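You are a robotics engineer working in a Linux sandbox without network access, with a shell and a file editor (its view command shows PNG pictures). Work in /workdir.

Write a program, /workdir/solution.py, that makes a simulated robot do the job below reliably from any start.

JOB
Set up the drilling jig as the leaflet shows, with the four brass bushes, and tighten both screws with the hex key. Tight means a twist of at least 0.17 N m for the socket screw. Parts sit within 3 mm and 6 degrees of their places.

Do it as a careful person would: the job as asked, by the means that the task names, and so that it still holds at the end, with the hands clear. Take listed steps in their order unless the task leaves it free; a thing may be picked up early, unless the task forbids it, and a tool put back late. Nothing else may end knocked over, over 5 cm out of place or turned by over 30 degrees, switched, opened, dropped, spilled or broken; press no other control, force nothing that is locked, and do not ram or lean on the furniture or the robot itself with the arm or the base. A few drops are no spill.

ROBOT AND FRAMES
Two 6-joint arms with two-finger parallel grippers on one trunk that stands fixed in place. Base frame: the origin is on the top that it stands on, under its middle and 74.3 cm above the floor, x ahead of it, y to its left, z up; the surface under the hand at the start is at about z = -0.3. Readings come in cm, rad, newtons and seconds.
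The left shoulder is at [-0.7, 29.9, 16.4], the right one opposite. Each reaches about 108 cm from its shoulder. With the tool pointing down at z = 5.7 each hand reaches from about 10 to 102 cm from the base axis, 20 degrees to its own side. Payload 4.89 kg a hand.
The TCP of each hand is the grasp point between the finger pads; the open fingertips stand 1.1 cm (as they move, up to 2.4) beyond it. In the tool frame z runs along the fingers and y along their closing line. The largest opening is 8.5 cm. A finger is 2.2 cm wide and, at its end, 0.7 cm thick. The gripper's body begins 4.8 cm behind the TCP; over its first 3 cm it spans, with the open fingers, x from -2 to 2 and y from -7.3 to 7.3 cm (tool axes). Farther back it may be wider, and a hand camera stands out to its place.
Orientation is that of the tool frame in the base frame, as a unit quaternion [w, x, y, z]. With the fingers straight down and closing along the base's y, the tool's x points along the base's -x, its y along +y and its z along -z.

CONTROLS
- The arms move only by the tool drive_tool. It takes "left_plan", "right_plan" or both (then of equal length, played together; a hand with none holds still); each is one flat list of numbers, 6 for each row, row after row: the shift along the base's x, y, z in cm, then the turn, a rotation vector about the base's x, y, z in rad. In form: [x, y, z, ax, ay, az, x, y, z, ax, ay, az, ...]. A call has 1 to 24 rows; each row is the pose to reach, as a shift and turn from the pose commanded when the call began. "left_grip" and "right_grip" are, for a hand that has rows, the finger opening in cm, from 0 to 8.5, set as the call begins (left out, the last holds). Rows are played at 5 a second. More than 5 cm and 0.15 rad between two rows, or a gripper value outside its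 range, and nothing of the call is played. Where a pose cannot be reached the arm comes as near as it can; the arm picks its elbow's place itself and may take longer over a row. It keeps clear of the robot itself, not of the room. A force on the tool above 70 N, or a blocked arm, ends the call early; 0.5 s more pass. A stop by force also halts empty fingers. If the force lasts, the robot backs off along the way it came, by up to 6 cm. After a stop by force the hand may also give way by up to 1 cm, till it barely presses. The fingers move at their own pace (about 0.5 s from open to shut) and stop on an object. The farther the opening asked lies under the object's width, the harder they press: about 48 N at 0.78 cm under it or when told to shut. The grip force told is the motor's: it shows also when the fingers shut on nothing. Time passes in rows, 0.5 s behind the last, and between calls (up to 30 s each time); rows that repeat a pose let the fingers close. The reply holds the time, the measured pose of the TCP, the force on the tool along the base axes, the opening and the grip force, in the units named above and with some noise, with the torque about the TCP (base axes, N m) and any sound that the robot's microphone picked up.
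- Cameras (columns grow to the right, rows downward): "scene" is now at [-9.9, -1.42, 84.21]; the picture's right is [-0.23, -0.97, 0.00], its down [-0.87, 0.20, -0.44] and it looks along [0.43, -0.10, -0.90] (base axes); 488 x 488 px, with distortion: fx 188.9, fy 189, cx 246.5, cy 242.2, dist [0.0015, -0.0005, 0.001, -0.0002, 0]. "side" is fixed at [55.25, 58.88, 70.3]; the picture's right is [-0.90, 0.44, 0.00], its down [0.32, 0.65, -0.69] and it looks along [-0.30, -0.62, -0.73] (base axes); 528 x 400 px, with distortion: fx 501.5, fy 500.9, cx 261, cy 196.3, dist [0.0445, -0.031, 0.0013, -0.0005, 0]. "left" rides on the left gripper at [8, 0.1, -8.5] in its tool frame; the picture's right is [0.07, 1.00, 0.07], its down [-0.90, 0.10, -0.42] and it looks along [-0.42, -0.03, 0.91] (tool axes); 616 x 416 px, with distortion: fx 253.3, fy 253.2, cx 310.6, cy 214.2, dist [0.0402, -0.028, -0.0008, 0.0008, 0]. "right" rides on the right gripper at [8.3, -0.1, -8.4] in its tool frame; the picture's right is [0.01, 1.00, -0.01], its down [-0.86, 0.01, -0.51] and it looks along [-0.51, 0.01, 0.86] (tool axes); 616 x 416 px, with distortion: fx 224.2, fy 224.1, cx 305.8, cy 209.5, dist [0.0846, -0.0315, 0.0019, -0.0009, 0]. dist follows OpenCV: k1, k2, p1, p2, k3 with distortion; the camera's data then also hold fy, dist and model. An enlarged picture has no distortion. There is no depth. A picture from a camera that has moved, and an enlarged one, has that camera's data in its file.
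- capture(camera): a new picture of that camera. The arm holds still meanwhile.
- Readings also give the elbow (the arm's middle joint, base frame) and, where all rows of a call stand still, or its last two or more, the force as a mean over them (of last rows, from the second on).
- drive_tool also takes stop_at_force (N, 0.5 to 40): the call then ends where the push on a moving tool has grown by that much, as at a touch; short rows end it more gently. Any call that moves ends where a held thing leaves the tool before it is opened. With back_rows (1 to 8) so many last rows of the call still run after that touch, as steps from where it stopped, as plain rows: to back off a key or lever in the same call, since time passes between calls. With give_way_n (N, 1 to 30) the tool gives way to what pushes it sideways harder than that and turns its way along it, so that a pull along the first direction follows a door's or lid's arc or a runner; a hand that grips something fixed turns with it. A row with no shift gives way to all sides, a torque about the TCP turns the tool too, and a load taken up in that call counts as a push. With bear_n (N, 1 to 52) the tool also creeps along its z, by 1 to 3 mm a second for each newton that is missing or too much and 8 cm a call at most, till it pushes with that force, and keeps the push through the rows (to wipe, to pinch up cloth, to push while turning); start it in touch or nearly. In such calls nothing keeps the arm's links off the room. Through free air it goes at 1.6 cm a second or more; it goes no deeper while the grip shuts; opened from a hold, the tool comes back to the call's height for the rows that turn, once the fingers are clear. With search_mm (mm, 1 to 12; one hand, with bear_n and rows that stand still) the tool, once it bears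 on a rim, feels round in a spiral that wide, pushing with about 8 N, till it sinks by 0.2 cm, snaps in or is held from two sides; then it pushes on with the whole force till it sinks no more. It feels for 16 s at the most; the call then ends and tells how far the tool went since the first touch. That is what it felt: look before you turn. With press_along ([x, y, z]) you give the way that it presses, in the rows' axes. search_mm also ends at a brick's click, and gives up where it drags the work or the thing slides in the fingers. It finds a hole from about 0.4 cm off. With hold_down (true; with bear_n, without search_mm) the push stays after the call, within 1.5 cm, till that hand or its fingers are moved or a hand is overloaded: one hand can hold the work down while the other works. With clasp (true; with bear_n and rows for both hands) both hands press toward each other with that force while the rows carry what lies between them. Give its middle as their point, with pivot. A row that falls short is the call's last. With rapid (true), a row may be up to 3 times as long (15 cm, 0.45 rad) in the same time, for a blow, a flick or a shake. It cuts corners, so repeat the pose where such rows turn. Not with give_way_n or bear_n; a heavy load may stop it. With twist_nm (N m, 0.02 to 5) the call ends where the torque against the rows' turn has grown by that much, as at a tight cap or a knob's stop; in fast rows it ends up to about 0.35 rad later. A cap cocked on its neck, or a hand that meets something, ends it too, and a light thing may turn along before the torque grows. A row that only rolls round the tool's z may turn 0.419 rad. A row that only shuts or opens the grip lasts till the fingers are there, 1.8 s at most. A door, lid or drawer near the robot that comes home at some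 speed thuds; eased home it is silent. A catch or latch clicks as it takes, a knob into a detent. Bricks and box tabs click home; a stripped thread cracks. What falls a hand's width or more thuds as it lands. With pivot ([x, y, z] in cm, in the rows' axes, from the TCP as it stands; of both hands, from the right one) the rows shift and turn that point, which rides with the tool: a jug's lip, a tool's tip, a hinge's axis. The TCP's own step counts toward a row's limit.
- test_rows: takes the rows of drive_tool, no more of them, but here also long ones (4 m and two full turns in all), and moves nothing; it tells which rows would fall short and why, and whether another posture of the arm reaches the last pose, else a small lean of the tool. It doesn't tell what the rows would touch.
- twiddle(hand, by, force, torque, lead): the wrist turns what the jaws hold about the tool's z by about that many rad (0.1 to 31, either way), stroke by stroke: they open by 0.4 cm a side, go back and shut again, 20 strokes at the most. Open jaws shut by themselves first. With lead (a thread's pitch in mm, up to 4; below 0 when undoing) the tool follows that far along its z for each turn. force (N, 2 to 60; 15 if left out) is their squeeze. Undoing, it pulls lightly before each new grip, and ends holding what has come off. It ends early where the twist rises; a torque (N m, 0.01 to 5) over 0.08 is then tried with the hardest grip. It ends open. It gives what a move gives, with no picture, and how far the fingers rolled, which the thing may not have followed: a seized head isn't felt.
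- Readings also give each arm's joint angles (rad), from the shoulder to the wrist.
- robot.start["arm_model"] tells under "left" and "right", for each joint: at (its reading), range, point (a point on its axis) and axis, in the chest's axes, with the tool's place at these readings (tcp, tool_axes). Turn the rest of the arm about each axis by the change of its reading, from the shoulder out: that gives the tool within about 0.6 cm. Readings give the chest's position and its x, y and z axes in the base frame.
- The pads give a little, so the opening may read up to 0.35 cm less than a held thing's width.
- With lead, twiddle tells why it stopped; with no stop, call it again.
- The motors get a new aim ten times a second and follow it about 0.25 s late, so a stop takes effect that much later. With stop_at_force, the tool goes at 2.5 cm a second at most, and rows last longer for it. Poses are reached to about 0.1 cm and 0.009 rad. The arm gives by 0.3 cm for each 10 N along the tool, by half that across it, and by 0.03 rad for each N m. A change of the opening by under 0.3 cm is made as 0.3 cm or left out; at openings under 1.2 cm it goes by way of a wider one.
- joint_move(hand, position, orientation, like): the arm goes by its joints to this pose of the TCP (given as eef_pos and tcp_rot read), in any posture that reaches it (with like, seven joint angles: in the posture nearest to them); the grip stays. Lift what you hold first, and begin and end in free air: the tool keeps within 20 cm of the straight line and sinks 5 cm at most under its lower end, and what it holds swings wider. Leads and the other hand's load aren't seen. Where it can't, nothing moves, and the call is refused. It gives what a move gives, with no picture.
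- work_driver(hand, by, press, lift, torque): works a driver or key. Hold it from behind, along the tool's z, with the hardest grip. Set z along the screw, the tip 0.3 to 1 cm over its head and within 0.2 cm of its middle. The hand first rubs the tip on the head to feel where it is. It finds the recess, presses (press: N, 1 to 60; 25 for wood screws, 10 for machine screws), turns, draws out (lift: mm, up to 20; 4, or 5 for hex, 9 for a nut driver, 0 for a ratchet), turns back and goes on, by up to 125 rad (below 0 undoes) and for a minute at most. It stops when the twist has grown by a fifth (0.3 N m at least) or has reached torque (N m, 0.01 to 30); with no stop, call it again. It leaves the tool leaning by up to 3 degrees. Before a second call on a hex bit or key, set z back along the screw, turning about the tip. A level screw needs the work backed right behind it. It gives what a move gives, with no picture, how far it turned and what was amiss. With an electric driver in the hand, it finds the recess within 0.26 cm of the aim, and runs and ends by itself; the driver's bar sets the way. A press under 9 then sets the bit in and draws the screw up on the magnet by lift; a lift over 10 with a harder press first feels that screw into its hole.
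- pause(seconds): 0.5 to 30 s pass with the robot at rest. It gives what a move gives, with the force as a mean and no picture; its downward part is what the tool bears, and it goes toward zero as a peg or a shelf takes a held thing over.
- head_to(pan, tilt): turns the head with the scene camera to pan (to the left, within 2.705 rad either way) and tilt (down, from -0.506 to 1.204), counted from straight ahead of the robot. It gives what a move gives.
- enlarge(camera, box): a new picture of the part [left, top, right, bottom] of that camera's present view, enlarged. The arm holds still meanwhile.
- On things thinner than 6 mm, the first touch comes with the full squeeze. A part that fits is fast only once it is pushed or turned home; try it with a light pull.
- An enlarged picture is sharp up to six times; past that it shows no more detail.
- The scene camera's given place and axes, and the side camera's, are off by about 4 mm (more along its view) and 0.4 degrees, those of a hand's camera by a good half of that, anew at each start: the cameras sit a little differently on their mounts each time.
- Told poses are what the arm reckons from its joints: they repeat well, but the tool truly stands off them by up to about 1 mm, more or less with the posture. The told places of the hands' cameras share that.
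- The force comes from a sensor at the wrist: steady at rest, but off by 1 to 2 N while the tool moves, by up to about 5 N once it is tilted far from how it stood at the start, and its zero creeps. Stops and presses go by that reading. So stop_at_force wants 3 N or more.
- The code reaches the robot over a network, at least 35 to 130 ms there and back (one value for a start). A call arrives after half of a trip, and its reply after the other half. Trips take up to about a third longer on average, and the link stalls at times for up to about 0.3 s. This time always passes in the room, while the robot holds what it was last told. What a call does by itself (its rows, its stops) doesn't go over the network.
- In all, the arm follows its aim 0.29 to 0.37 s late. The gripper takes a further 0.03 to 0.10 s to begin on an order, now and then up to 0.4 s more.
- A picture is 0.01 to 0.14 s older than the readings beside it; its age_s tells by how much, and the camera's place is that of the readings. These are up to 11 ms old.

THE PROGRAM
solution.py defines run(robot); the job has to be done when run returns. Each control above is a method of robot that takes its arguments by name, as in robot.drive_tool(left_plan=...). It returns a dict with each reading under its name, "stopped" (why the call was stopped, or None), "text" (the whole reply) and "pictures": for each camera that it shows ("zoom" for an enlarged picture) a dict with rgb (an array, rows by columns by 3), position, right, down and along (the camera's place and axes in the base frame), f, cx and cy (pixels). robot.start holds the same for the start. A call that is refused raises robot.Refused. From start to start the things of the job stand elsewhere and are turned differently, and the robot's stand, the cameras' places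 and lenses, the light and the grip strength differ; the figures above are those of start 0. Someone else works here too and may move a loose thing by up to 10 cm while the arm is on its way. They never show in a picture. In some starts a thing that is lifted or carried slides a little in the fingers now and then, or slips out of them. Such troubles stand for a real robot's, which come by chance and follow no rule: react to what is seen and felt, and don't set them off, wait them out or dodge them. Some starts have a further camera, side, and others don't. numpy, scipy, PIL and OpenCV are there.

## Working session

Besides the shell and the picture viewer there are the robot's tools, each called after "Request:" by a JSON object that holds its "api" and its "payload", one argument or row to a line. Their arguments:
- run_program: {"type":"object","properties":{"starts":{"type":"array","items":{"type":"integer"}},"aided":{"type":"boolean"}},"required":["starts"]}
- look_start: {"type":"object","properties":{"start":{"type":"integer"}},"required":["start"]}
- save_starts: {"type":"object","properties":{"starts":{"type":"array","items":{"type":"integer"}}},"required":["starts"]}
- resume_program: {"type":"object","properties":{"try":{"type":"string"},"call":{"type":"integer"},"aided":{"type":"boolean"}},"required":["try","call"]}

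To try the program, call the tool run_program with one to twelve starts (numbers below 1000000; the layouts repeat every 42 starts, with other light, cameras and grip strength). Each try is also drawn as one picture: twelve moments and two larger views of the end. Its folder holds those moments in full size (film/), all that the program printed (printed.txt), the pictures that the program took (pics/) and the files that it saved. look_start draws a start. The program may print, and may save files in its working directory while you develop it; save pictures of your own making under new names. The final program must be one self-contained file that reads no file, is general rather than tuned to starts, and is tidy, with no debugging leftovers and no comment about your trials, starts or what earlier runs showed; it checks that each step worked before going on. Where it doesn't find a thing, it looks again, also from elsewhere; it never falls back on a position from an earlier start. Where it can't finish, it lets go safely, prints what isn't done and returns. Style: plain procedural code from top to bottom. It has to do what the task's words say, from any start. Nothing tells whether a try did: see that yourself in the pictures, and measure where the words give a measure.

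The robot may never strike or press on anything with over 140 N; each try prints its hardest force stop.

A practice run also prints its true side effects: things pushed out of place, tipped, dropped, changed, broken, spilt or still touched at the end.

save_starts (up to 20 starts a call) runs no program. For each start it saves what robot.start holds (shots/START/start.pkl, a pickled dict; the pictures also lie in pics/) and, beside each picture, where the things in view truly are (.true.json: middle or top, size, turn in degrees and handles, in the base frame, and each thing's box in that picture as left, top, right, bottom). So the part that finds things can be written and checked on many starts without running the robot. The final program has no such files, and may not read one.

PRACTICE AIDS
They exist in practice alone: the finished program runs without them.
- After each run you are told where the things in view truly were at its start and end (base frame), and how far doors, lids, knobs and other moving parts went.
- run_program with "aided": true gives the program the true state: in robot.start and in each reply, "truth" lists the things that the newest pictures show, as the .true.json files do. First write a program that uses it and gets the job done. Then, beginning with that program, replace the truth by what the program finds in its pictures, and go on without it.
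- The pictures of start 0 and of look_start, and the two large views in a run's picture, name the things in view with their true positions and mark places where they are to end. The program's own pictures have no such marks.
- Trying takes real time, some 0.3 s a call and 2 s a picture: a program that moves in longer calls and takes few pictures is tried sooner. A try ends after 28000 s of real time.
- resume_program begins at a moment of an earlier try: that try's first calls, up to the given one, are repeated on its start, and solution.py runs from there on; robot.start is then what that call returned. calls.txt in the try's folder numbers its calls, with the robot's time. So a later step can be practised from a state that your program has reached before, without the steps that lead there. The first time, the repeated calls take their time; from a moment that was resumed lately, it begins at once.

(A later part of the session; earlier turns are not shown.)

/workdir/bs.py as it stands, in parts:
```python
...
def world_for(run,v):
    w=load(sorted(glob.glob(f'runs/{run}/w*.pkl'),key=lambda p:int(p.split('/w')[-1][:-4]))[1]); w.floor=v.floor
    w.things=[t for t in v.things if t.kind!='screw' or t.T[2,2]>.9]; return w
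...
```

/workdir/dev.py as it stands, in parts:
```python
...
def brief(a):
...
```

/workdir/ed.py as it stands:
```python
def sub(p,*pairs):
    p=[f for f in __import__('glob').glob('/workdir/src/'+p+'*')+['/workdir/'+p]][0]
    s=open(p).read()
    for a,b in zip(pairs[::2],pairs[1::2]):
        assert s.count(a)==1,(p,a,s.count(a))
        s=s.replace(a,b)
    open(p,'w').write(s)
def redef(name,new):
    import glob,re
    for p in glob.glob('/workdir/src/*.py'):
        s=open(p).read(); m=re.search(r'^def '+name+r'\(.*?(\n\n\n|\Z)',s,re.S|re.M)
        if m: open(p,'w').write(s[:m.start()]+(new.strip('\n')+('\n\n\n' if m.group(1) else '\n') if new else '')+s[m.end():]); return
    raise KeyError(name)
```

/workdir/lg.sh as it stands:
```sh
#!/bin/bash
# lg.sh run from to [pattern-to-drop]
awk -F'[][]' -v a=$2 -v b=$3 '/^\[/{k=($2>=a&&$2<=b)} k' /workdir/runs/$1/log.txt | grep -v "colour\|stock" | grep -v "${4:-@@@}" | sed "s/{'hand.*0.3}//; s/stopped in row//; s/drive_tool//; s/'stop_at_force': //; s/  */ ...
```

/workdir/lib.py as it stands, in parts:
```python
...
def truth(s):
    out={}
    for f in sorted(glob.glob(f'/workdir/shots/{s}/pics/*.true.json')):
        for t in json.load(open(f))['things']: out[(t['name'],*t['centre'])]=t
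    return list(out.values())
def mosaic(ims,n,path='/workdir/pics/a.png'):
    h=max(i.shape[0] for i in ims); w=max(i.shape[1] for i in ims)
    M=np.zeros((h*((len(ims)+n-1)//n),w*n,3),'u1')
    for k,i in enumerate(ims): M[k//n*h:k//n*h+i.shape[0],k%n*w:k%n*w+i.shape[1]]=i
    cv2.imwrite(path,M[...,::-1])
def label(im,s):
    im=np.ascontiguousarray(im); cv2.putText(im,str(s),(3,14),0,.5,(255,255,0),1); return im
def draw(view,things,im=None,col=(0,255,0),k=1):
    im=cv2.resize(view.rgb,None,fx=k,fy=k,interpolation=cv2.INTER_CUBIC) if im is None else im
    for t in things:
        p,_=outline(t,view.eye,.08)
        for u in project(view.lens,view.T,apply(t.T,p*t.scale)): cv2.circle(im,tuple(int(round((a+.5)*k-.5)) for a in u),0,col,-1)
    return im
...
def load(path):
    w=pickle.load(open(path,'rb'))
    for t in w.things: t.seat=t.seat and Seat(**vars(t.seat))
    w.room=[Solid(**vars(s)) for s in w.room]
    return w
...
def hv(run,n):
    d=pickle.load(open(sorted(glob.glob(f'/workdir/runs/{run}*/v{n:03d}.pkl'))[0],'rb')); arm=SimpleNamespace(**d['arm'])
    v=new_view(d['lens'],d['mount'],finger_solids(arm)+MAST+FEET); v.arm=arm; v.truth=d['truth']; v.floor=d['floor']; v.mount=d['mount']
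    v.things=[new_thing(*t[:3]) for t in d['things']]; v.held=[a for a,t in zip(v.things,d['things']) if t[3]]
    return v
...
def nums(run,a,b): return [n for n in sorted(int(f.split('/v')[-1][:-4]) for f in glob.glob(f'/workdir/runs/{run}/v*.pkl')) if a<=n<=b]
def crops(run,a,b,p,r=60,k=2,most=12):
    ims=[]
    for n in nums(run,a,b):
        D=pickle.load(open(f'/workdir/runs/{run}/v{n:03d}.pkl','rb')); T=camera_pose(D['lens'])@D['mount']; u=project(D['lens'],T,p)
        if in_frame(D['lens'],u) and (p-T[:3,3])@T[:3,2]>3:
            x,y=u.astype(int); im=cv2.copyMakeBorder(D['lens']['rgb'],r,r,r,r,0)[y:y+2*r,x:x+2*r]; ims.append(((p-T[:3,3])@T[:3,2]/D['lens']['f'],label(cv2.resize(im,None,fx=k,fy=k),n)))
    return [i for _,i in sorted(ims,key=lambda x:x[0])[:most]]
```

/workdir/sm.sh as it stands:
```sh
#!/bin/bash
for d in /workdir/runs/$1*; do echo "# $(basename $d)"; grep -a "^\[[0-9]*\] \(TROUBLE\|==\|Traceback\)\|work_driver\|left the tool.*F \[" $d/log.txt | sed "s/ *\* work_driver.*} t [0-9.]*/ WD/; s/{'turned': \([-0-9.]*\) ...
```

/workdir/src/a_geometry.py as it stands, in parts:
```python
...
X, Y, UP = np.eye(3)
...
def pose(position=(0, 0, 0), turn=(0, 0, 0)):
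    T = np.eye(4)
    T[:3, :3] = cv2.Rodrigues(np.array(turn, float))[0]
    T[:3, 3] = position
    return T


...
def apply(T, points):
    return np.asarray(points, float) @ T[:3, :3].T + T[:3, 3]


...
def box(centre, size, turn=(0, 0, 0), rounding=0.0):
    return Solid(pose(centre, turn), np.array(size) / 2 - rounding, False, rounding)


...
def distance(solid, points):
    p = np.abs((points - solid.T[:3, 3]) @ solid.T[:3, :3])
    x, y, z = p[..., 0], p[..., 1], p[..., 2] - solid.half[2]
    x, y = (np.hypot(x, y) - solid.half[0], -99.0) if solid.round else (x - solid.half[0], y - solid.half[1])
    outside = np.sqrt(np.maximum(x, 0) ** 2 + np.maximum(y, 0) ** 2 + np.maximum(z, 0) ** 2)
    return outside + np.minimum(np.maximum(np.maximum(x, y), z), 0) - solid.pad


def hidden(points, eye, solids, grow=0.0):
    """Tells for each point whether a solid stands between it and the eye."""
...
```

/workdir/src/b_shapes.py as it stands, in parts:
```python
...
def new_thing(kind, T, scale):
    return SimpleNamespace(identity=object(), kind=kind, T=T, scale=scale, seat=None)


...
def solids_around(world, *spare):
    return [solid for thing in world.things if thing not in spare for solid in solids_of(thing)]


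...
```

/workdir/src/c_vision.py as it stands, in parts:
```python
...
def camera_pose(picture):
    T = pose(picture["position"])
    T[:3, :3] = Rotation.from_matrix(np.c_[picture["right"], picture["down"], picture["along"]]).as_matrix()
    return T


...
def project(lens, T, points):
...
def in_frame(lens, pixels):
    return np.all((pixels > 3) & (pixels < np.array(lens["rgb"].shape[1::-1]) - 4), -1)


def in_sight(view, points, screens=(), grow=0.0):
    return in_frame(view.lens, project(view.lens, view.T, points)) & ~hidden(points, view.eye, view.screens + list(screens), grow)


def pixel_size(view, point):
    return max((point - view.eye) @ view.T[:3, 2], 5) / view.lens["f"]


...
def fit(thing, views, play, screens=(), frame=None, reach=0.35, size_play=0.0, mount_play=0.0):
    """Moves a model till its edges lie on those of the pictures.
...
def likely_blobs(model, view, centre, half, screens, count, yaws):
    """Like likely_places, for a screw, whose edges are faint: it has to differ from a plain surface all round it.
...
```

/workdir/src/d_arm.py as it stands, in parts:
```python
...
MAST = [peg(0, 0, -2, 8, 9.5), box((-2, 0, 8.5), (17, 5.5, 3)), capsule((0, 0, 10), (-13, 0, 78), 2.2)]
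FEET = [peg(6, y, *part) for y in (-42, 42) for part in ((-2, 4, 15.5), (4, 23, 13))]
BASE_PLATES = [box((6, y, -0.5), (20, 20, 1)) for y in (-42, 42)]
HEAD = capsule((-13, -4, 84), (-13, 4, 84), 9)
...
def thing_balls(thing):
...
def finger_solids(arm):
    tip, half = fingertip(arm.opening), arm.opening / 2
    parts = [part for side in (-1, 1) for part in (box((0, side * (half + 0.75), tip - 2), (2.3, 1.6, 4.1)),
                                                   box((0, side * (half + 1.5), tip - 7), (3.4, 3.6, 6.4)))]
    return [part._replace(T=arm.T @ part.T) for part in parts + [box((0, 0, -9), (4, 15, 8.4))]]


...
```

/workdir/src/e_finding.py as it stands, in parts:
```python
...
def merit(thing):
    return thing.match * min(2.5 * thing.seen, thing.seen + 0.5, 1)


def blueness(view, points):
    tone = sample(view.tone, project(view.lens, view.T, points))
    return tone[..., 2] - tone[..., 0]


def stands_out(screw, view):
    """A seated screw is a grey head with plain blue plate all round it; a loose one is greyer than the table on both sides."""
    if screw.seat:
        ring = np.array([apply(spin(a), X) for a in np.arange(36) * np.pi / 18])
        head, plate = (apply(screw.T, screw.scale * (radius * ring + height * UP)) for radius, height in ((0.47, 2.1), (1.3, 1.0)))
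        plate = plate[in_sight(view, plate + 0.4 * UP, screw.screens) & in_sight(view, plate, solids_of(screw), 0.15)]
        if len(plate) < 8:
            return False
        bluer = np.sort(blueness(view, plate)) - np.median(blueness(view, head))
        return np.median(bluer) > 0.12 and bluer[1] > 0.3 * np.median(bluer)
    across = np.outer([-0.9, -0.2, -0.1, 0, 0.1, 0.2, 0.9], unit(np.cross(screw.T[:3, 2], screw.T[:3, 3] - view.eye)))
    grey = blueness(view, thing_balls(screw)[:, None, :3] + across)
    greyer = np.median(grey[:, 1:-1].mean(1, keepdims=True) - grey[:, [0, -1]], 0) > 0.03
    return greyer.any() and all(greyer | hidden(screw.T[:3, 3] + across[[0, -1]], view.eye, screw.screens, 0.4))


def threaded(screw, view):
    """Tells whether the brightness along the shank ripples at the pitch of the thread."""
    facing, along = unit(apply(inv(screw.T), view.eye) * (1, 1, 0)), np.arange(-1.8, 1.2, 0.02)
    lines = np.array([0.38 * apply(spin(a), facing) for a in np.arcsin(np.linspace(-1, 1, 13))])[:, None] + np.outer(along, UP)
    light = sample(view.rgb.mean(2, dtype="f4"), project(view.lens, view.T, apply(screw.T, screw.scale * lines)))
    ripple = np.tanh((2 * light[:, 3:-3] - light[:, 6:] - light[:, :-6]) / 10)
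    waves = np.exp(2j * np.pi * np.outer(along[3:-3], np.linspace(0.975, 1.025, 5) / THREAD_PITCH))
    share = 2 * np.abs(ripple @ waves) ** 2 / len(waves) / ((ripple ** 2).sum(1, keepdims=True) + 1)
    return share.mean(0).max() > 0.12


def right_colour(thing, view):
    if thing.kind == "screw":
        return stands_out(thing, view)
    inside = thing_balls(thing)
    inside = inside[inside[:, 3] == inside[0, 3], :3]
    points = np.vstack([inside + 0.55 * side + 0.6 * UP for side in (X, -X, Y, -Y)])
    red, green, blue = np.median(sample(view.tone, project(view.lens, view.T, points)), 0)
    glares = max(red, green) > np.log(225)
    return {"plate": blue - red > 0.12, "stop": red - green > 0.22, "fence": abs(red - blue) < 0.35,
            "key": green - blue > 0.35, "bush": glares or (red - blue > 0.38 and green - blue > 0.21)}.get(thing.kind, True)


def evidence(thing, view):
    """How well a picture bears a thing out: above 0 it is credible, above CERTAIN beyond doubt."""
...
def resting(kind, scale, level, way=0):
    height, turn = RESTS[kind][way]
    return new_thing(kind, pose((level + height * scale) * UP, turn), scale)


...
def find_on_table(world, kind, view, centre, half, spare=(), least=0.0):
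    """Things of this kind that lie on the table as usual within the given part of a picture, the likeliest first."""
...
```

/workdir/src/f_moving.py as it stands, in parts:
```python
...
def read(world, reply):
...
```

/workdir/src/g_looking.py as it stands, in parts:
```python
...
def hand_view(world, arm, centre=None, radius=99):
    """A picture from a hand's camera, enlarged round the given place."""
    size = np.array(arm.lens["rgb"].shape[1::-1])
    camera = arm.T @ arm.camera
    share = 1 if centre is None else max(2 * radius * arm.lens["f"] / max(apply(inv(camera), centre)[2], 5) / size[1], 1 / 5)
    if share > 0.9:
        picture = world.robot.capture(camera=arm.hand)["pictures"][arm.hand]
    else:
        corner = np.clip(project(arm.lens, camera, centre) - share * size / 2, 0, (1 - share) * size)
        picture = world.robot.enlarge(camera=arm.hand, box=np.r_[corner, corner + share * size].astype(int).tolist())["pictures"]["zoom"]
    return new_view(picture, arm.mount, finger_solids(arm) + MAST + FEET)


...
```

```bash
cd /workdir && ./sm.sh 043 | cut -c1-700
```

```text
# 043_start29
45: fence;105: plate;113: ! the fingers met something beside the plate;153: screw;196: ! FORCED <screw 41.31 -25.7 6.38: yaw 118.5 tilt ;199: ! dropped;263: screw;288: ! no clear way for the arm;393: ! no screw is to be seen;454: ! no screw is to be seen;551: ! no screw is to be seen;645: ! no screw is to be seen;735: ! no screw is to be seen;770: ! no clear way for the arm;852: ! no clear way for the arm;932: ! no screw is to be seen;966: ! no clear way for the arm;1044: ! no screw is to be seen;1143: ! no screw is to be seen;

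# 043_start30
47: fence;101: plate;130: screw;163: screw;215: ! FORCED <screw 10.83 -13.84 4.94: yaw 86.4 tilt 8;218: ! dropped;286: tighten;301: ! FORCED <key 30.1 -0.63 15.57: yaw -63.1 tilt 0.3>;304: ! dropped;397: WD NOREC 0.0;479: WD NOREC 0.0;539: tighten;560: WD 11.746;582: WD TIGHT 4.59;593: put_key_back;632: ! FORCED <bush 25.43 -0.09 8.92: yaw -41.8 tilt 3.4 ;635: ! dropped;646: ! there is no way to grasp the bush;650: ! there is no way to grasp the bush;654: ! there is no way to grasp the bush;658: ! there is no way to grasp the bush;662: ! there is no way to grasp the bush;666: ! there is no way to grasp the bush;670: ! there is no way to grasp the bush;674: ! there is no way to grasp the bush

# 043_start31
47: fence;103: plate;162: screw;187: ! FORCED <screw 38.73 -6.32 13.49: yaw 25.6 tilt 36.3;190: ! dropped;228: screw;242: SLIP;242: ! the screw did not come up;283: tighten;315: WD 6.632;320: ! FORCED <key 36.49 6.72 14.62: yaw -118.3 tilt 0.3>;323: ! dropped;407: WD 6.475;431: WD TIGHT 0.052;440: tighten;461: WD 14.347;485: WD 1.239;509: WD TIGHT 0.279;518: put_key_back;619: ! FORCED <bush 16.9 -8.15 10.84: yaw -144.1 tilt 8.3;622: ! dropped;639: ! the bush is not where it was seen;652: ! there is no way to grasp the bush;656: ! there is no way to grasp the bush;660: ! the bush is not where it was seen;679: ! the bush is not where it was seen;695: ! there is no way to grasp the bush;699: ! 

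# 043_start32
56: fence;130: ! left hand would fall short: row 16, 17, 18, 19, 20, ;153: ! FORCED <stop 36.3 -24.69 4.54: yaw 175.6 tilt 1;156: ! dropped;174: ! the fingers missed the stop;210: plate;237: screw;272: screw;292: ! the fingers met something beside the screw;354: tighten;392: WD 10.891;397: ! FORCED <key 34.19 -51.48 13.36: yaw 60.2 tilt 0.4;400: ! dropped;488: WD TIGHT 9.355;499: tighten;522: WD 13.334;546: WD TIGHT 8.325;556: put_key_back;651: ! FORCED <bush 28.43 -78.38 8.43: yaw -58.7 tilt 2;654: ! dropped;787: ! no bush is to be seen;799: ! the bush is not where it was seen;902: ! there is no way to grasp the bush;906: ! there is no way to grasp the bush;910: ! there is no way to grasp t

# 043_start33
47: fence;107: plate;122: ! FORCED <plate 31.9 11.06 8.34: yaw -101.9 tilt 2.;125: ! dropped;160: screw;174: SLIP;174: ! the screw did not come up;215: screw;252: tighten;286: WD 9.599;289: ! FORCED <key 34.74 13.62 13.75: yaw -38.2 tilt 0.4>;292: ! dropped;310: ! the key is not where it was seen;325: ! the key is not where it was seen;340: ! the key is not where it was seen;355: ! the key is not where it was seen;370: ! the key is not where it was seen;385: ! the key is not where it was seen;400: ! the key is not where it was seen;417: ! the key is not where it was seen;432: ! the key is not where it was seen;447: ! the key is not where it was seen;462: ! the key is not where it was seen;

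# 043_start34
47: fence;127: ! FORCED <stop 23. 30.9 4.52: yaw -53.1 tilt 0.5 ;130: ! dropped;167: plate;198: screw;263: screw;296: tighten;309: ! FORCED <key 34.51 2.89 16.1 : yaw -90.1 tilt 0.1>;312: ! dropped;325: ! there is no way to grasp the key;329: ! there is no way to grasp the key;333: ! there is no way to grasp the key;337: ! there is no way to grasp the key;341: ! there is no way to grasp the key;345: ! there is no way to grasp the key;349: ! there is no way to grasp the key;353: ! there is no way to grasp the key;357: ! there is no way to grasp the key;361: ! there is no way to grasp the key;365: ! there is no way to grasp the key;

# 043_start35
45: fence;103: plate;166: screw;199: screw;218: ! the fingers missed the screw;247: ! FORCED <screw 19.67 -3.39 4.87: yaw -87.4 tilt 85.;250: ! dropped;288: tighten;301: ! FORCED <key 36.34 5.39 15.07: yaw -85.4 tilt 0.1>;304: ! dropped;388: WD 9.826;412: WD TIGHT 5.515;423: tighten;444: WD 3.665;468: WD TIGHT 8.273;479: put_key_back;545: ! FORCED <bush 31.47 -1.35 10.17: yaw -86.1 tilt 0.3 ;548: ! dropped;673: ! there is no way to grasp the bush;677: ! there is no way to grasp the bush;681: ! there is no way to grasp the bush;685: ! there is no way to grasp the bush;689: ! there is no way to grasp the bush;693: ! there is no way to grasp the bush;697: ! there is no way to grasp the bush;701

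# 043_start36
45: fence;101: plate;114: ! FORCED <plate 9.21 15.08 4.91: yaw 79.9 tilt 1.4 ;117: ! dropped;154: screw;191: screw;286: tighten;318: WD 9.128;321: ! FORCED <key 37. -2.37 14.13: yaw -112.5 tilt 0.3>;324: ! dropped;389: ! no clear way for the arm;419: ! no clear way for the arm;492: ! no key is to be seen;508: ! the key is not where it was seen;590: ! no key is to be seen;660: ! no key is to be seen;716: ! no clear way for the arm;791: ! no key is to be seen;857: ! no key is to be seen;896: ! no hand can look at the key;942: ! no clear way for the arm;

# 043_start37
56: fence;114: plate;133: ! left hand would fall short: row 9 (row 9: the arm wo;222: screw;255: screw;280: ! FORCED <screw 17.67 -57.36 5.87: yaw 68.2 tilt 4;283: ! dropped;321: tighten;334: ! FORCED <key 21.29 -77.27 14.84: yaw -140.2 tilt 0;337: ! dropped;425: WD NOREC 0.0;505: WD 6.842;527: WD TIGHT 10.14;538: tighten;559: WD 11.554;581: WD TIGHT 7.871;592: put_key_back;729: ! FORCED <bush 23.12 -73.89 12.55: yaw -85.2 tilt 2;732: ! dropped;768: check_over;

# 043_start38
47: fence;62: SLIP;62: ! the held thing left the tool; the commanded pose is ;137: plate;166: screw;177: ! the fingers met something beside the screw;193: ! the fingers met something beside the screw;240: ! FORCED <screw 31.95 2.02 9.49: yaw 145.8 tilt 7.3;243: ! dropped;335: SLIP;335: ! the held thing left the tool; the commanded pose is;401: ! the screw does not go in;448: screw;552: ! no screw is to be seen;651: tighten;670: ! FORCED <key 28.39 -3.34 14.73: yaw -60.0 tilt 0.1>;673: ! dropped;681: ! no hand can look at the key;692: ! there is no way to grasp the key;696: ! there is no way to grasp the key;700: ! there is no way to grasp the key;704: ! there is no way to grasp the key;718: 
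```

```bash
cd /workdir && cat > t.py <<'E'
from lib import *
ims=crops('043_start29',263,1200,np.array([16.5,-34.3,-.3]),r=70,k=2,most=12)
mosaic(ims,4)
D=pickle.load(open('runs/043_start29/v%03d.pkl'%nums('043_start29',300,400)[0],'rb'))
for t in truth(29):
    if 'screw' in t['name'] or 'holder' in t['name']: print(t)
for s in range(42):
    for t in truth(s):
        c=np.array(t['centre'])
        if min(distance(b,c) for b in BASE_PLATES)<3 and 'leaflet' not in t['name']: print(s,t['name'],c,t.get('yaw'),round(min(distance(b,c*[1,1,0]-.5*UP) for b in BASE_PLATES),1))
E
python3 t.py
```

```text
{'name': 'socket screw', 'centre': [15.6, -34.3, -0.4], 'size': [1.3, 1.3, 4.2], 'yaw': -111.0, 'tilt': 84, 'foot_top_z': [-1.4, 0.6], 'box': [303, 89, 310, 94]}
{'name': 'socket screw', 'centre': [36.2, -20.1, -0.4], 'size': [1.3, 1.3, 4.2], 'yaw': -58.0, 'tilt': 84, 'foot_top_z': [-1.4, 0.6], 'box': [227, 120, 245, 129]}
{'name': 'bush holder', 'centre': [28.7, -32.3, 1.1], 'size': [16.1, 16.1, 4.0], 'yaw': -91.0, 'tilt': 0, 'foot_top_z': [-0.9, 3.1], 'box': [230, 69, 297, 117]}
5 side stop [14.9 32.5  0.1] -38.0 -0.5
8 bush plate [17.7 30.9 -0.3] -17.0 2.0
18 socket screw [ 17.9 -31.7   0.4] 177.0 1.9
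24 bush plate [15.4 29.2  0.6] 3.0 2.8
26 socket screw [ 17.3 -32.5   0. ] -107.0 1.3
29 socket screw [ 15.6 -34.3  -0.4] -111.0 -0.4
34 socket screw [ 18.9 -37.7   0.1] 120.0 2.9
39 socket screw [ 17.3 -34.9  -0.3] -102.0 1.3
```

View /workdir/pics/a.png

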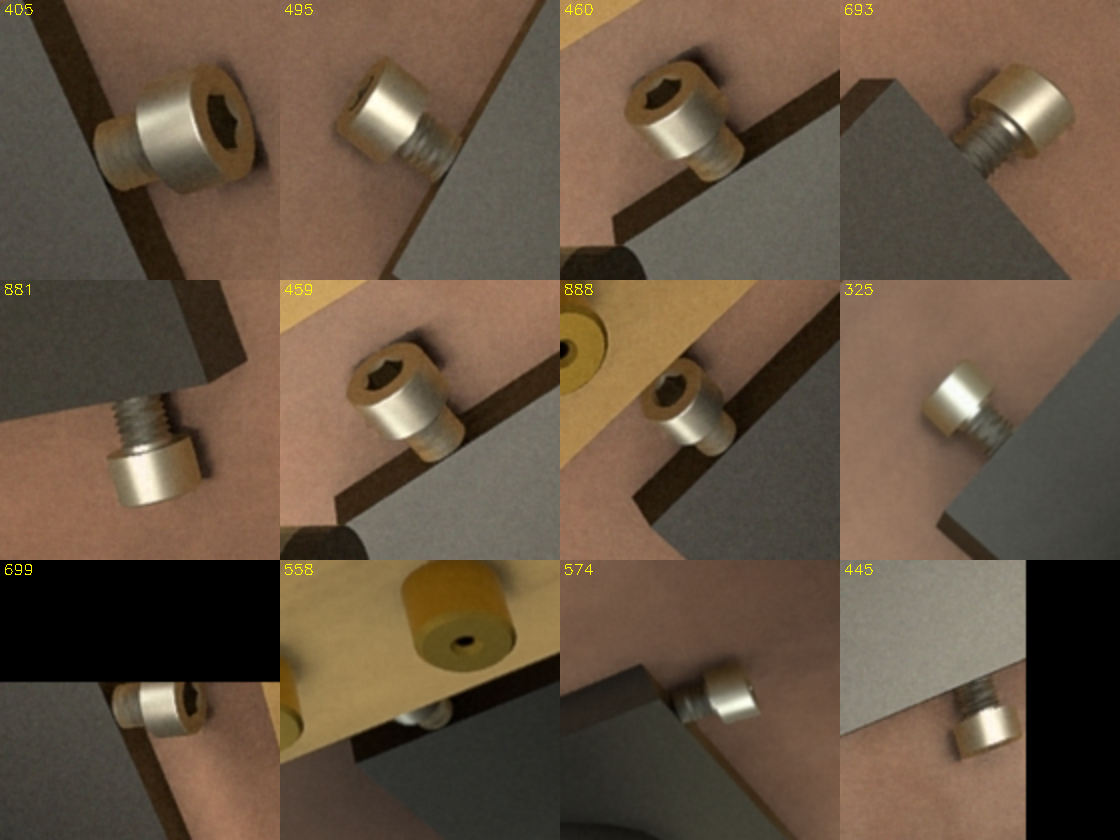

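```bash
cd /workdir && cp -r src /tmp/src_043 && python3 bs.py | tail -4; cat > t2.py <<'E'
from ed import *
sub('d_','BASE_PLATES = [box((6, y, -0.5), (20, 20, 1)) for y in (-42, 42)]','BASE_PLATES = [box((6, y, -1), (20, 20, 2)) for y in (-42, 42)]')
sub('g_','finger_solids(arm) + MAST + FEET)','finger_solids(arm) + MAST + FEET + BASE_PLATES)')
sub('lib.py','finger_solids(arm)+MAST+FEET)','finger_solids(arm)+MAST+FEET+BASE_PLATES)')
E
python3 t2.py; cat > t.py <<'E'
from bs import *
run='043_start29'; c=np.array([15.6,-34.3,-.4])
for n in nums(run,263,1200):
    D=pickle.load(open(f'runs/{run}/v{n:03d}.pkl','rb')); T=camera_pose(D['lens'])@D['mount']; u=project(D['lens'],T,c+[(2,2,0),(-1,2,0),(2,-2,0),(-1,-2,0)])
    if not in_frame(D['lens'],u).all() or (c-T[:3,3])@T[:3,2]<3: continue
    v=hv(run,n); w=world_for(run,v)
    if not in_sight(v,(c+[1.6,-.6,.6])[None],solids_around(w))[0]: continue
    m=resting('screw',w.scale,w.floor); g=new_thing('screw',pose(c*[1,1,0],np.radians(-21)*UP)@m.T,w.scale)
    f=fit(g,[v],[.3,.3,.05,0,0,.08],solids_around(w),reach=.25)
    model = new_thing("screw", pose(-f.T[:3, 3] * (1, 1, 0)) @ f.T, f.scale)
    blob = likely_blobs(model, v, f.T[:3, 3], (0, 0), f.screens, 1, [0])[0][0]
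    px=pixel_size(v,c)
    F=find_on_table(w,'screw',v,c+[1,1,0],(26,26) if px>.04 else (3,3),least=-.1)
    k=[i for i,x in enumerate(F) if norm((x.T[:3,3]-c)[:2])<1.2]
    print(n,'px %.3f'%px,brief(f),'blob %.2f'%blob,stands_out(f,v),threaded(f,v),'ev %.2f'%evidence(f,v),'| rank',k[:1],[(x.T[:2,3].round(1).tolist(),round(evidence(x,v),2)) for x in F[:2]])
E
python3 t.py
```

```text
040_start2 189 [ 21.7 -40.    0.2] px 0.10 near 1.0 rank 1 ev -0.01
free 73 top1 58 top3 69 top3&>0 68 any 69 cands [3.89 1.93]
near 109 top1 79 top3 97 top3&>0 96 any 97 cands [3.64 1.85]
458.1563096046448
271 px 0.064 <screw [ 15.55 -34.35  -0.44] yaw -21.0 tilt 84.2 m0.31 s0.66> blob 0.02 False False ev -0.21 | rank [0] [([15.6, -34.3], np.float64(-0.04))]
295 px 0.083 <screw [ 15.6  -34.3   -0.44] yaw -21.0 tilt 84.2 m0.00 s0.59> blob -0.09 False False ev -0.42 | rank [] []
324 px 0.081 <screw [ 15.49 -34.19  -0.44] yaw -20.3 tilt 84.2 m0.36 s0.52> blob 0.15 False False ev -0.12 | rank [] []
325 px 0.039 <screw [ 15.48 -34.26  -0.44] yaw -19.7 tilt 84.2 m0.24 s0.55> blob 0.17 False False ev -0.17 | rank [0] [([15.5, -34.1], np.float64(0.02))]
373 px 0.125 <screw [ 15.59 -34.19  -0.45] yaw -20.6 tilt 84.2 m0.50 s0.11> blob -0.22 False False ev -0.41 | rank [] [([35.1, -37.3], np.float64(0.06))]
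404 px 0.062 <screw [ 15.47 -34.11  -0.44] yaw -19.9 tilt 84.2 m0.32 s0.65> blob 0.10 False False ev -0.16 | rank [0] [([15.7, -34.3], np.float64(-0.04))]
405 px 0.025 <screw [ 15.6  -34.17  -0.44] yaw -20.6 tilt 84.2 m0.18 s0.63> blob 0.16 False False ev -0.20 | rank [0] [([15.6, -34.3], np.float64(0.02))]
451 px 0.079 <screw [ 15.69 -34.33  -0.44] yaw -20.9 tilt 84.2 m0.24 s0.51> blob -0.20 False False ev -0.35 | rank [] []
458 px 0.084 <screw [ 15.72 -34.21  -0.44] yaw -20.8 tilt 84.2 m0.33 s0.68> blob -0.12 False False ev -0.27 | rank [] [([22.9, -40.7], np.float64(-0.06))]
459 px 0.032 <screw [ 15.68 -34.19  -0.44] yaw -18.1 tilt 84.2 m0.34 s0.66> blob 0.16 False False ev -0.13 | rank [0] [([15.6, -34.3], np.float64(-0.04))]
460 px 0.032 <screw [ 15.69 -34.17  -0.44] yaw -19.4 tilt 84.2 m0.31 s0.66> blob 0.15 False False ev -0.15 | rank [0] [([15.6, -34.3], np.float64(-0.02))]
494 px 0.082 <screw [ 15.72 -34.19  -0.44] yaw -20.5 tilt 84.2 m0.37 s0.59> blob 0.13 False False ev -0.12 | rank [0] [([15.6, -34.3], np.float64(0.04))]
495 px 0.031 <screw [ 15.62 -34.29  -0.44] yaw -20.3 tilt 84.2 m0.21 s0.61> blob 0.17 False False ev -0.19 | rank [0] [([15.6, -34.3], np.float64(-0.04))]
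573 px 0.102 <screw [ 15.41 -34.29  -0.44] yaw -21.0 tilt 84.2 m0.33 s0.49> blob 0.11 False False ev -0.15 | rank [] [([17.0, -34.7], np.float64(0.06)), ([21.1, -24.8], np.float64(-0.07))]
574 px 0.049 <screw [ 15.4  -34.42  -0.43] yaw -21.4 tilt 84.2 m0.34 s0.54> blob 0.13 False False ev -0.14 | rank [] [([17.0, -34.7], np.float64(0.0))]
600 px 0.078 <screw [ 15.54 -34.22  -0.44] yaw -19.6 tilt 84.2 m0.67 s0.61> blob 0.14 False False ev 0.03 | rank [] [([16.1, -33.1], np.float64(-0.06)), ([28.7, -19.5], np.float64(-0.07))]
645 px 0.083 <screw [ 15.67 -34.36  -0.44] yaw -20.8 tilt 84.2 m0.41 s0.36> blob -0.22 False False ev -0.31 | rank [] []
657 px 0.074 <screw [ 15.74 -34.13  -0.44] yaw -19.2 tilt 84.2 m0.63 s0.64> blob 0.11 False False ev -0.00 | rank [0] [([15.7, -34.4], np.float64(-0.03))]
690 px 0.083 <screw [ 15.7  -34.29  -0.44] yaw -20.4 tilt 84.2 m0.37 s0.49> blob 0.11 False False ev -0.14 | rank [] []
693 px 0.031 <screw [ 15.64 -34.29  -0.44] yaw -20.9 tilt 84.2 m0.23 s0.51> blob 0.15 False False ev -0.19 | rank [0] [([15.9, -33.2], np.float64(-0.08))]
745 px 0.088 <screw [ 15.87 -34.26  -0.45] yaw -20.6 tilt 84.2 m0.27 s0.38> blob -0.22 False False ev -0.37 | rank [] [([35.0, -40.6], np.float64(-0.08))]
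784 px 0.076 <screw [ 15.79 -34.2   -0.44] yaw -20.1 tilt 84.2 m0.38 s0.69> blob 0.04 False False ev -0.16 | rank [0] [([15.6, -34.3], np.float64(-0.06))]
819 px 0.079 <screw [ 15.43 -34.17  -0.44] yaw -20.1 tilt 84.2 m0.33 s0.59> blob 0.15 False False ev -0.13 | rank [0] [([15.7, -34.3], np.float64(-0.0))]
880 px 0.082 <screw [ 15.62 -34.31  -0.44] yaw -21.4 tilt 84.2 m0.19 s0.49> blob 0.12 False False ev -0.22 | rank [] [([16.7, -33.5], np.float64(-0.05)), ([15.6, -13.9], np.float64(-0.06))]
881 px 0.031 <screw [ 15.65 -34.19  -0.45] yaw -21.4 tilt 84.2 m0.24 s0.52> blob 0.20 False False ev -0.16 | rank [0] [([15.7, -34.5], np.float64(-0.01))]
888 px 0.037 <screw [ 15.7  -34.19  -0.44] yaw -21.3 tilt 84.2 m0.24 s0.63> blob 0.01 False False ev -0.25 | rank [] [([18.7, -34.5], np.float64(-0.03))]
898 px 0.162 <screw [ 15.6  -34.3   -0.44] yaw -21.0 tilt 84.2 m0.08 s0.18> blob -0.22 False False ev -0.47 | rank [] [([21.8, -14.4], np.float64(-0.05)), ([21.4, -11.7], np.float64(-0.09))]
960 px 0.068 <screw [ 15.75 -34.12  -0.44] yaw -19.6 tilt 84.2 m0.36 s0.68> blob 0.17 False False ev -0.11 | rank [0] [([15.5, -34.3], np.float64(-0.02)), ([37.5, -40.4], np.float64(-0.03))]
963 px 0.089 <screw [ 15.46 -34.37  -0.44] yaw -21.3 tilt 84.2 m0.47 s0.51> blob 0.13 False False ev -0.07 | rank [0] [([15.6, -34.1], np.float64(-0.01)), ([28.7, -19.4], np.float64(-0.1))]
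980 px 0.079 <screw [ 15.72 -34.25  -0.44] yaw -20.1 tilt 84.2 m0.52 s0.61> blob 0.13 False False ev -0.05 | rank [0] [([15.6, -34.5], np.float64(-0.01))]
1044 px 0.060 <screw [ 15.64 -34.42  -0.44] yaw -21.8 tilt 84.2 m0.39 s0.61> blob 0.09 False False ev -0.14 | rank [] []
1098 px 0.060 <screw [ 15.51 -34.26  -0.44] yaw -19.8 tilt 84.2 m0.43 s0.61> blob 0.13 False False ev -0.09 | rank [1] [([-4.8, -23.7], np.float64(0.03)), ([15.5, -34.3], np.float64(0.02))]
1115 px 0.080 <screw [ 15.64 -34.43  -0.44] yaw -22.1 tilt 84.2 m0.39 s0.60> blob 0.09 False False ev -0.14 | rank [] [([20.2, -16.8], np.float64(-0.01)), ([16.5, -33.0], np.float64(-0.06))]
```

```bash
cd /workdir && cat > t2.py <<'E'
from ed import *
sub('e_','''    grey = blueness(view, thing_balls(screw)[:, None, :3] + across)
    greyer = np.median(grey[:, 1:-1].mean(1, keepdims=True) - grey[:, [0, -1]], 0) > 0.03
    return greyer.any() and all(greyer | hidden(screw.T[:3, 3] + across[[0, -1]], view.eye, screw.screens, 0.4))
''','''    spine = thing_balls(screw)[:, :3]
    spine = spine[~hidden(spine, view.eye, BASE_PLATES) | (np.arange(len(spine)) == 0)]
    grey = blueness(view, spine[:, None] + across)
    greyer = np.median(grey[:, 1:-1].mean(1, keepdims=True) - grey[:, [0, -1]], 0) > 0.03
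    return greyer.any() and all(greyer | hidden(spine.mean(0) + across[[0, -1]], view.eye, screw.screens, 0.4))
''','''    ripple = np.tanh((2 * light[:, 3:-3] - light[:, 6:] - light[:, :-6]) / 10)
''','''    shown = ~hidden(apply(screw.T, screw.scale * lines[6, 3:-3]), view.eye, BASE_PLATES)
    ripple = np.tanh((2 * light[:, 3:-3] - light[:, 6:] - light[:, :-6]) / 10) * shown
''','''    share = 2 * np.abs(ripple @ waves) ** 2 / len(waves) / ((ripple ** 2).sum(1, keepdims=True) + 1)
''','''    share = 2 * np.abs(ripple @ waves) ** 2 / np.sqrt(len(shown) * shown.sum() + 1) / ((ripple ** 2).sum(1, keepdims=True) + 1)
''')
E
python3 t2.py; cat > t.py <<'E'
from bs import *
import inspect as I
exec(open('src/e_finding.py').read().split('def threaded')[1].split('def right_colour')[0].replace(' > 0.12','').join(['def tshare','']))
run='043_start29'; c=np.array([15.6,-34.3,-.4])
for n in [271,324,325,404,405,458,459,460,494,495,573,574,600,657,690,693,784,819,880,881,888,960,963,980,1044,1098,1115]:
    v=hv(run,n); w=world_for(run,v)
    px=pixel_size(v,c)
    F=find_on_table(w,'screw',v,c+[1,1,0],(26,26) if px>.05 else (3,3),least=-.1)
    print(n,'px %.3f'%px,[(x.T[:2,3].round(1).tolist(),int(np.degrees(np.arctan2(x.T[1,2],x.T[0,2]))),'m%.2f t%.2f c%d e%.2f'%(merit(x),tshare(x,v),stands_out(x,v),evidence(x,v))) for x in F[:2]])
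E
python3 t.py
```

```text
271 px 0.064 [([15.6, -34.3], -1, 'm0.66 t0.05 c0 e-0.04')]
324 px 0.081 []
325 px 0.039 [([15.5, -34.1], 0, 'm0.62 t0.06 c1 e0.12')]
404 px 0.062 [([15.7, -34.3], 0, 'm0.53 t0.02 c1 e0.06')]
405 px 0.025 [([15.6, -34.3], -1, 'm0.60 t0.16 c1 e0.32')]
458 px 0.084 [([22.9, -40.7], 11, 'm0.35 t0.02 c1 e-0.06')]
459 px 0.032 [([15.6, -34.3], -3, 'm0.50 t0.08 c1 e0.06')]
460 px 0.032 [([15.6, -34.3], -3, 'm0.54 t0.11 c1 e0.08')]
494 px 0.082 [([15.6, -34.3], 0, 'm0.71 t0.02 c1 e0.14')]
495 px 0.031 [([15.6, -34.3], 0, 'm0.50 t0.15 c1 e0.26')]
573 px 0.102 [([17.0, -34.7], 88, 'm0.24 t0.01 c1 e0.06'), ([21.1, -24.8], 55, 'm0.31 t0.01 c1 e-0.07')]
574 px 0.049 [([17.0, -34.6], -89, 'm0.28 t0.02 c0 e0.01')]
600 px 0.078 [([16.1, -33.1], -56, 'm0.36 t0.01 c0 e-0.06'), ([28.7, -19.5], 0, 'm0.27 t0.02 c1 e-0.07')]
657 px 0.074 [([15.7, -34.4], 1, 'm0.56 t0.03 c1 e0.07')]
690 px 0.083 []
693 px 0.031 [([15.9, -33.2], -45, 'm0.30 t0.05 c0 e-0.08')]
784 px 0.076 [([15.6, -34.3], -1, 'm0.62 t0.01 c0 e-0.06')]
819 px 0.079 [([15.7, -34.3], 0, 'm0.59 t0.02 c1 e0.10')]
880 px 0.082 [([16.7, -33.5], -65, 'm0.28 t0.02 c0 e-0.05'), ([15.6, -13.9], -125, 'm0.44 t0.04 c0 e-0.06')]
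881 px 0.031 [([15.7, -34.5], 4, 'm0.56 t0.18 c1 e0.29')]
888 px 0.037 [([18.7, -34.5], 172, 'm0.51 t0.03 c1 e-0.03')]
960 px 0.068 [([15.5, -34.3], 0, 'm0.57 t0.07 c1 e0.08'), ([37.5, -40.4], 33, 'm0.41 t0.01 c1 e-0.03')]
963 px 0.089 [([15.6, -34.1], 0, 'm0.58 t0.02 c1 e0.09'), ([28.7, -19.4], 1, 'm0.25 t0.02 c1 e-0.10')]
980 px 0.079 [([15.6, -34.5], 0, 'm0.60 t0.03 c1 e0.09')]
1044 px 0.060 []
1098 px 0.060 [([15.5, -34.3], -1, 'm0.65 t0.08 c1 e0.12'), ([-4.8, -23.7], 125, 'm0.27 t0.02 c1 e0.03')]
1115 px 0.080 [([20.2, -16.8], -56, 'm0.12 t0.01 c1 e-0.01'), ([16.5, -33.0], 122, 'm0.43 t0.00 c0 e-0.06')]
```

```bash
cd /workdir && W=190 ./lg.sh 043_start31 622 662 "touch\|free_hand" | head -30; cat > t.py <<'E'
from lib import *
ims=[]
for run,n in [('043_start31',639),('043_start31',660),('043_start32',799),('043_start36',328),('043_start34',325),('043_start38',692)]:
    n=max(nums(run,0,n)); v=hv(run,n); ims.append(label(draw(v,[t for t in v.things if t.kind in('bush','key')]),f'{run[-2:]} {n}'))
mosaic([cv2.resize(i,None,fx=.75,fy=.75,interpolation=cv2.INTER_AREA) for i in ims],3)
E
python3 t.py
```

```text
[622] put left seat(plate,[33.92 10.46 4.2 ]) TROUBLE dropped
[622] install bush seat(plate,[33.92 10.46 4.2 ]) TROUBLE dropped
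[622] TROUBLE dropped
[623] forget <bush [16.91 -8.15 10.84] yaw -144.0 tilt 8.3 m0.83 s0.93> -> None
[626] find bush [12.07 -9.37 0.46] [26 26] -> [<bush [32.81 1.66 5.27] yaw -119.4 tilt 0.0 m0.72 s1.00>]
[627] find bush [32.81 1.66 5.27] [3 3] -> [<bush [33.35 7.24 5.26] yaw -119.3 tilt 0.0 m0.60 s1.00>]
[632] find bush [12.18 9.57 0.46] [26 26] -> [<bush [13.86 -1.42 0.73] yaw -63.5 tilt 90.0 m0.76 s1.00>]
[633] find bush [13.86 -1.42 0.73] [3 3] -> [<bush [13.89 -1.4 0.73] yaw -64.9 tilt 90.0 m0.78 s1.00>]
[636] find bush [13.89 -1.4 0.73] [3 3] [<bush [13.89 -1.4 0.73] yaw -64.9 tilt 90.0 m0.78 s1.00>] -> [<bush [13.91 -1.37 0.73] yaw -65.4 tilt 90.0 m0.75 s1.00>]
[636] examine <bush [13.91 -1.37 0.73] yaw -65.4 tilt 90.0 m0.78 s1.00> -> <bush [13.91 -1.37 0.73] yaw -65.4 tilt 90.0 m0.78 s1.00>
[636] search_by_hand bush 5 -> <bush [13.91 -1.37 0.73] yaw -65.4 tilt 90.0 m0.78 s1.00>
[639] find bush [13.91 -1.37 0.73] [3 3] [<bush [13.91 -1.37 0.73] yaw -65.4 tilt 90.0 m0.78 s1.00>] -> []
[639] forget <bush [13.91 -1.37 0.73] yaw -65.4 tilt 90.0 m0.78 s1.00> -> None
[639] examine <bush [13.91 -1.37 0.73] yaw -65.4 tilt 90.0 m0.78 s1.00> TROUBLE the bush is not where it was seen
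[639] install bush seat(plate,[33.92 10.46 4.2 ]) TROUBLE the bush is not where it was seen
[639] TROUBLE the bush is not where it was seen
[643] find bush [11.23 4.5 0.46] [26 26] -> [<bush [32.3 2.02 5.27] yaw -50.6 tilt 0.0 m0.78 s1.00> <bush [32.83 7.55 5.27] yaw -119.4 tilt 0.0 m0.77 s1.00> <bush [14.05 -1.99 1.07] yaw -88.
[644] find bush [32.3 2.02 5.27] [3 3] -> [<bush [32.37 1.97 5.26] yaw 45.8 tilt 0.0 m0.57 s1.00>]
[645] find bush [32.83 7.55 5.27] [3 3] -> []
[646] find bush [14.05 -1.99 1.07] [3 3] -> [<bush [13.86 -1.38 0.73] yaw -63.9 tilt 90.0 m0.63 s1.00>]
[649] find bush [13.86 -1.38 0.73] [3 3] [<bush [13.86 -1.38 0.73] yaw -63.9 tilt 90.0 m0.63 s1.00>] -> [<bush [13.92 -1.36 0.72] yaw -64.8 tilt 90.0 m0.73 s1.00>]
[649] examine <bush [13.92 -1.36 0.72] yaw -64.8 tilt 90.0 m0.63 s1.00> -> <bush [13.92 -1.36 0.72] yaw -64.8 tilt 90.0 m0.63 s1.00>
[649] search_by_hand bush 5 -> <bush [13.92 -1.36 0.72] yaw -64.8 tilt 90.0 m0.63 s1.00>
[652] find bush [13.92 -1.36 0.72] [3 3] [<bush [13.92 -1.36 0.72] yaw -64.8 tilt 90.0 m0.63 s1.00>] -> [<bush [13.9 -1.37 0.72] yaw -65.1 tilt 90.0 m0.78 s1.00>]
[652] examine <bush [13.9 -1.37 0.72] yaw -65.1 tilt 90.0 m0.63 s1.00> -> <bush [13.9 -1.37 0.72] yaw -65.1 tilt 90.0 m0.63 s1.00>
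[652] halfway_seat <bush [13.9 -1.37 0.72] yaw -65.1 tilt 90.0 m0.63 s1.00> [seat(plate,[33.92 10.46 4.2 ])] inf -> None
[652] grasp <bush [13.9 -1.37 0.72] yaw -65.1 tilt 90.0 m0.63 s1.00> None
[652] pick <bush [13.9 -1.37 0.72] yaw -65.1 tilt 90.0 m0.63 s1.00> [seat(plate,[33.92 10.46 4.2 ])] TROUBLE there is no way to grasp the bush
[652] install bush seat(plate,[33.92 10.46 4.2 ]) TROUBLE there is no way to grasp the bush
[652] TROUBLE there is no way to grasp the bush
```

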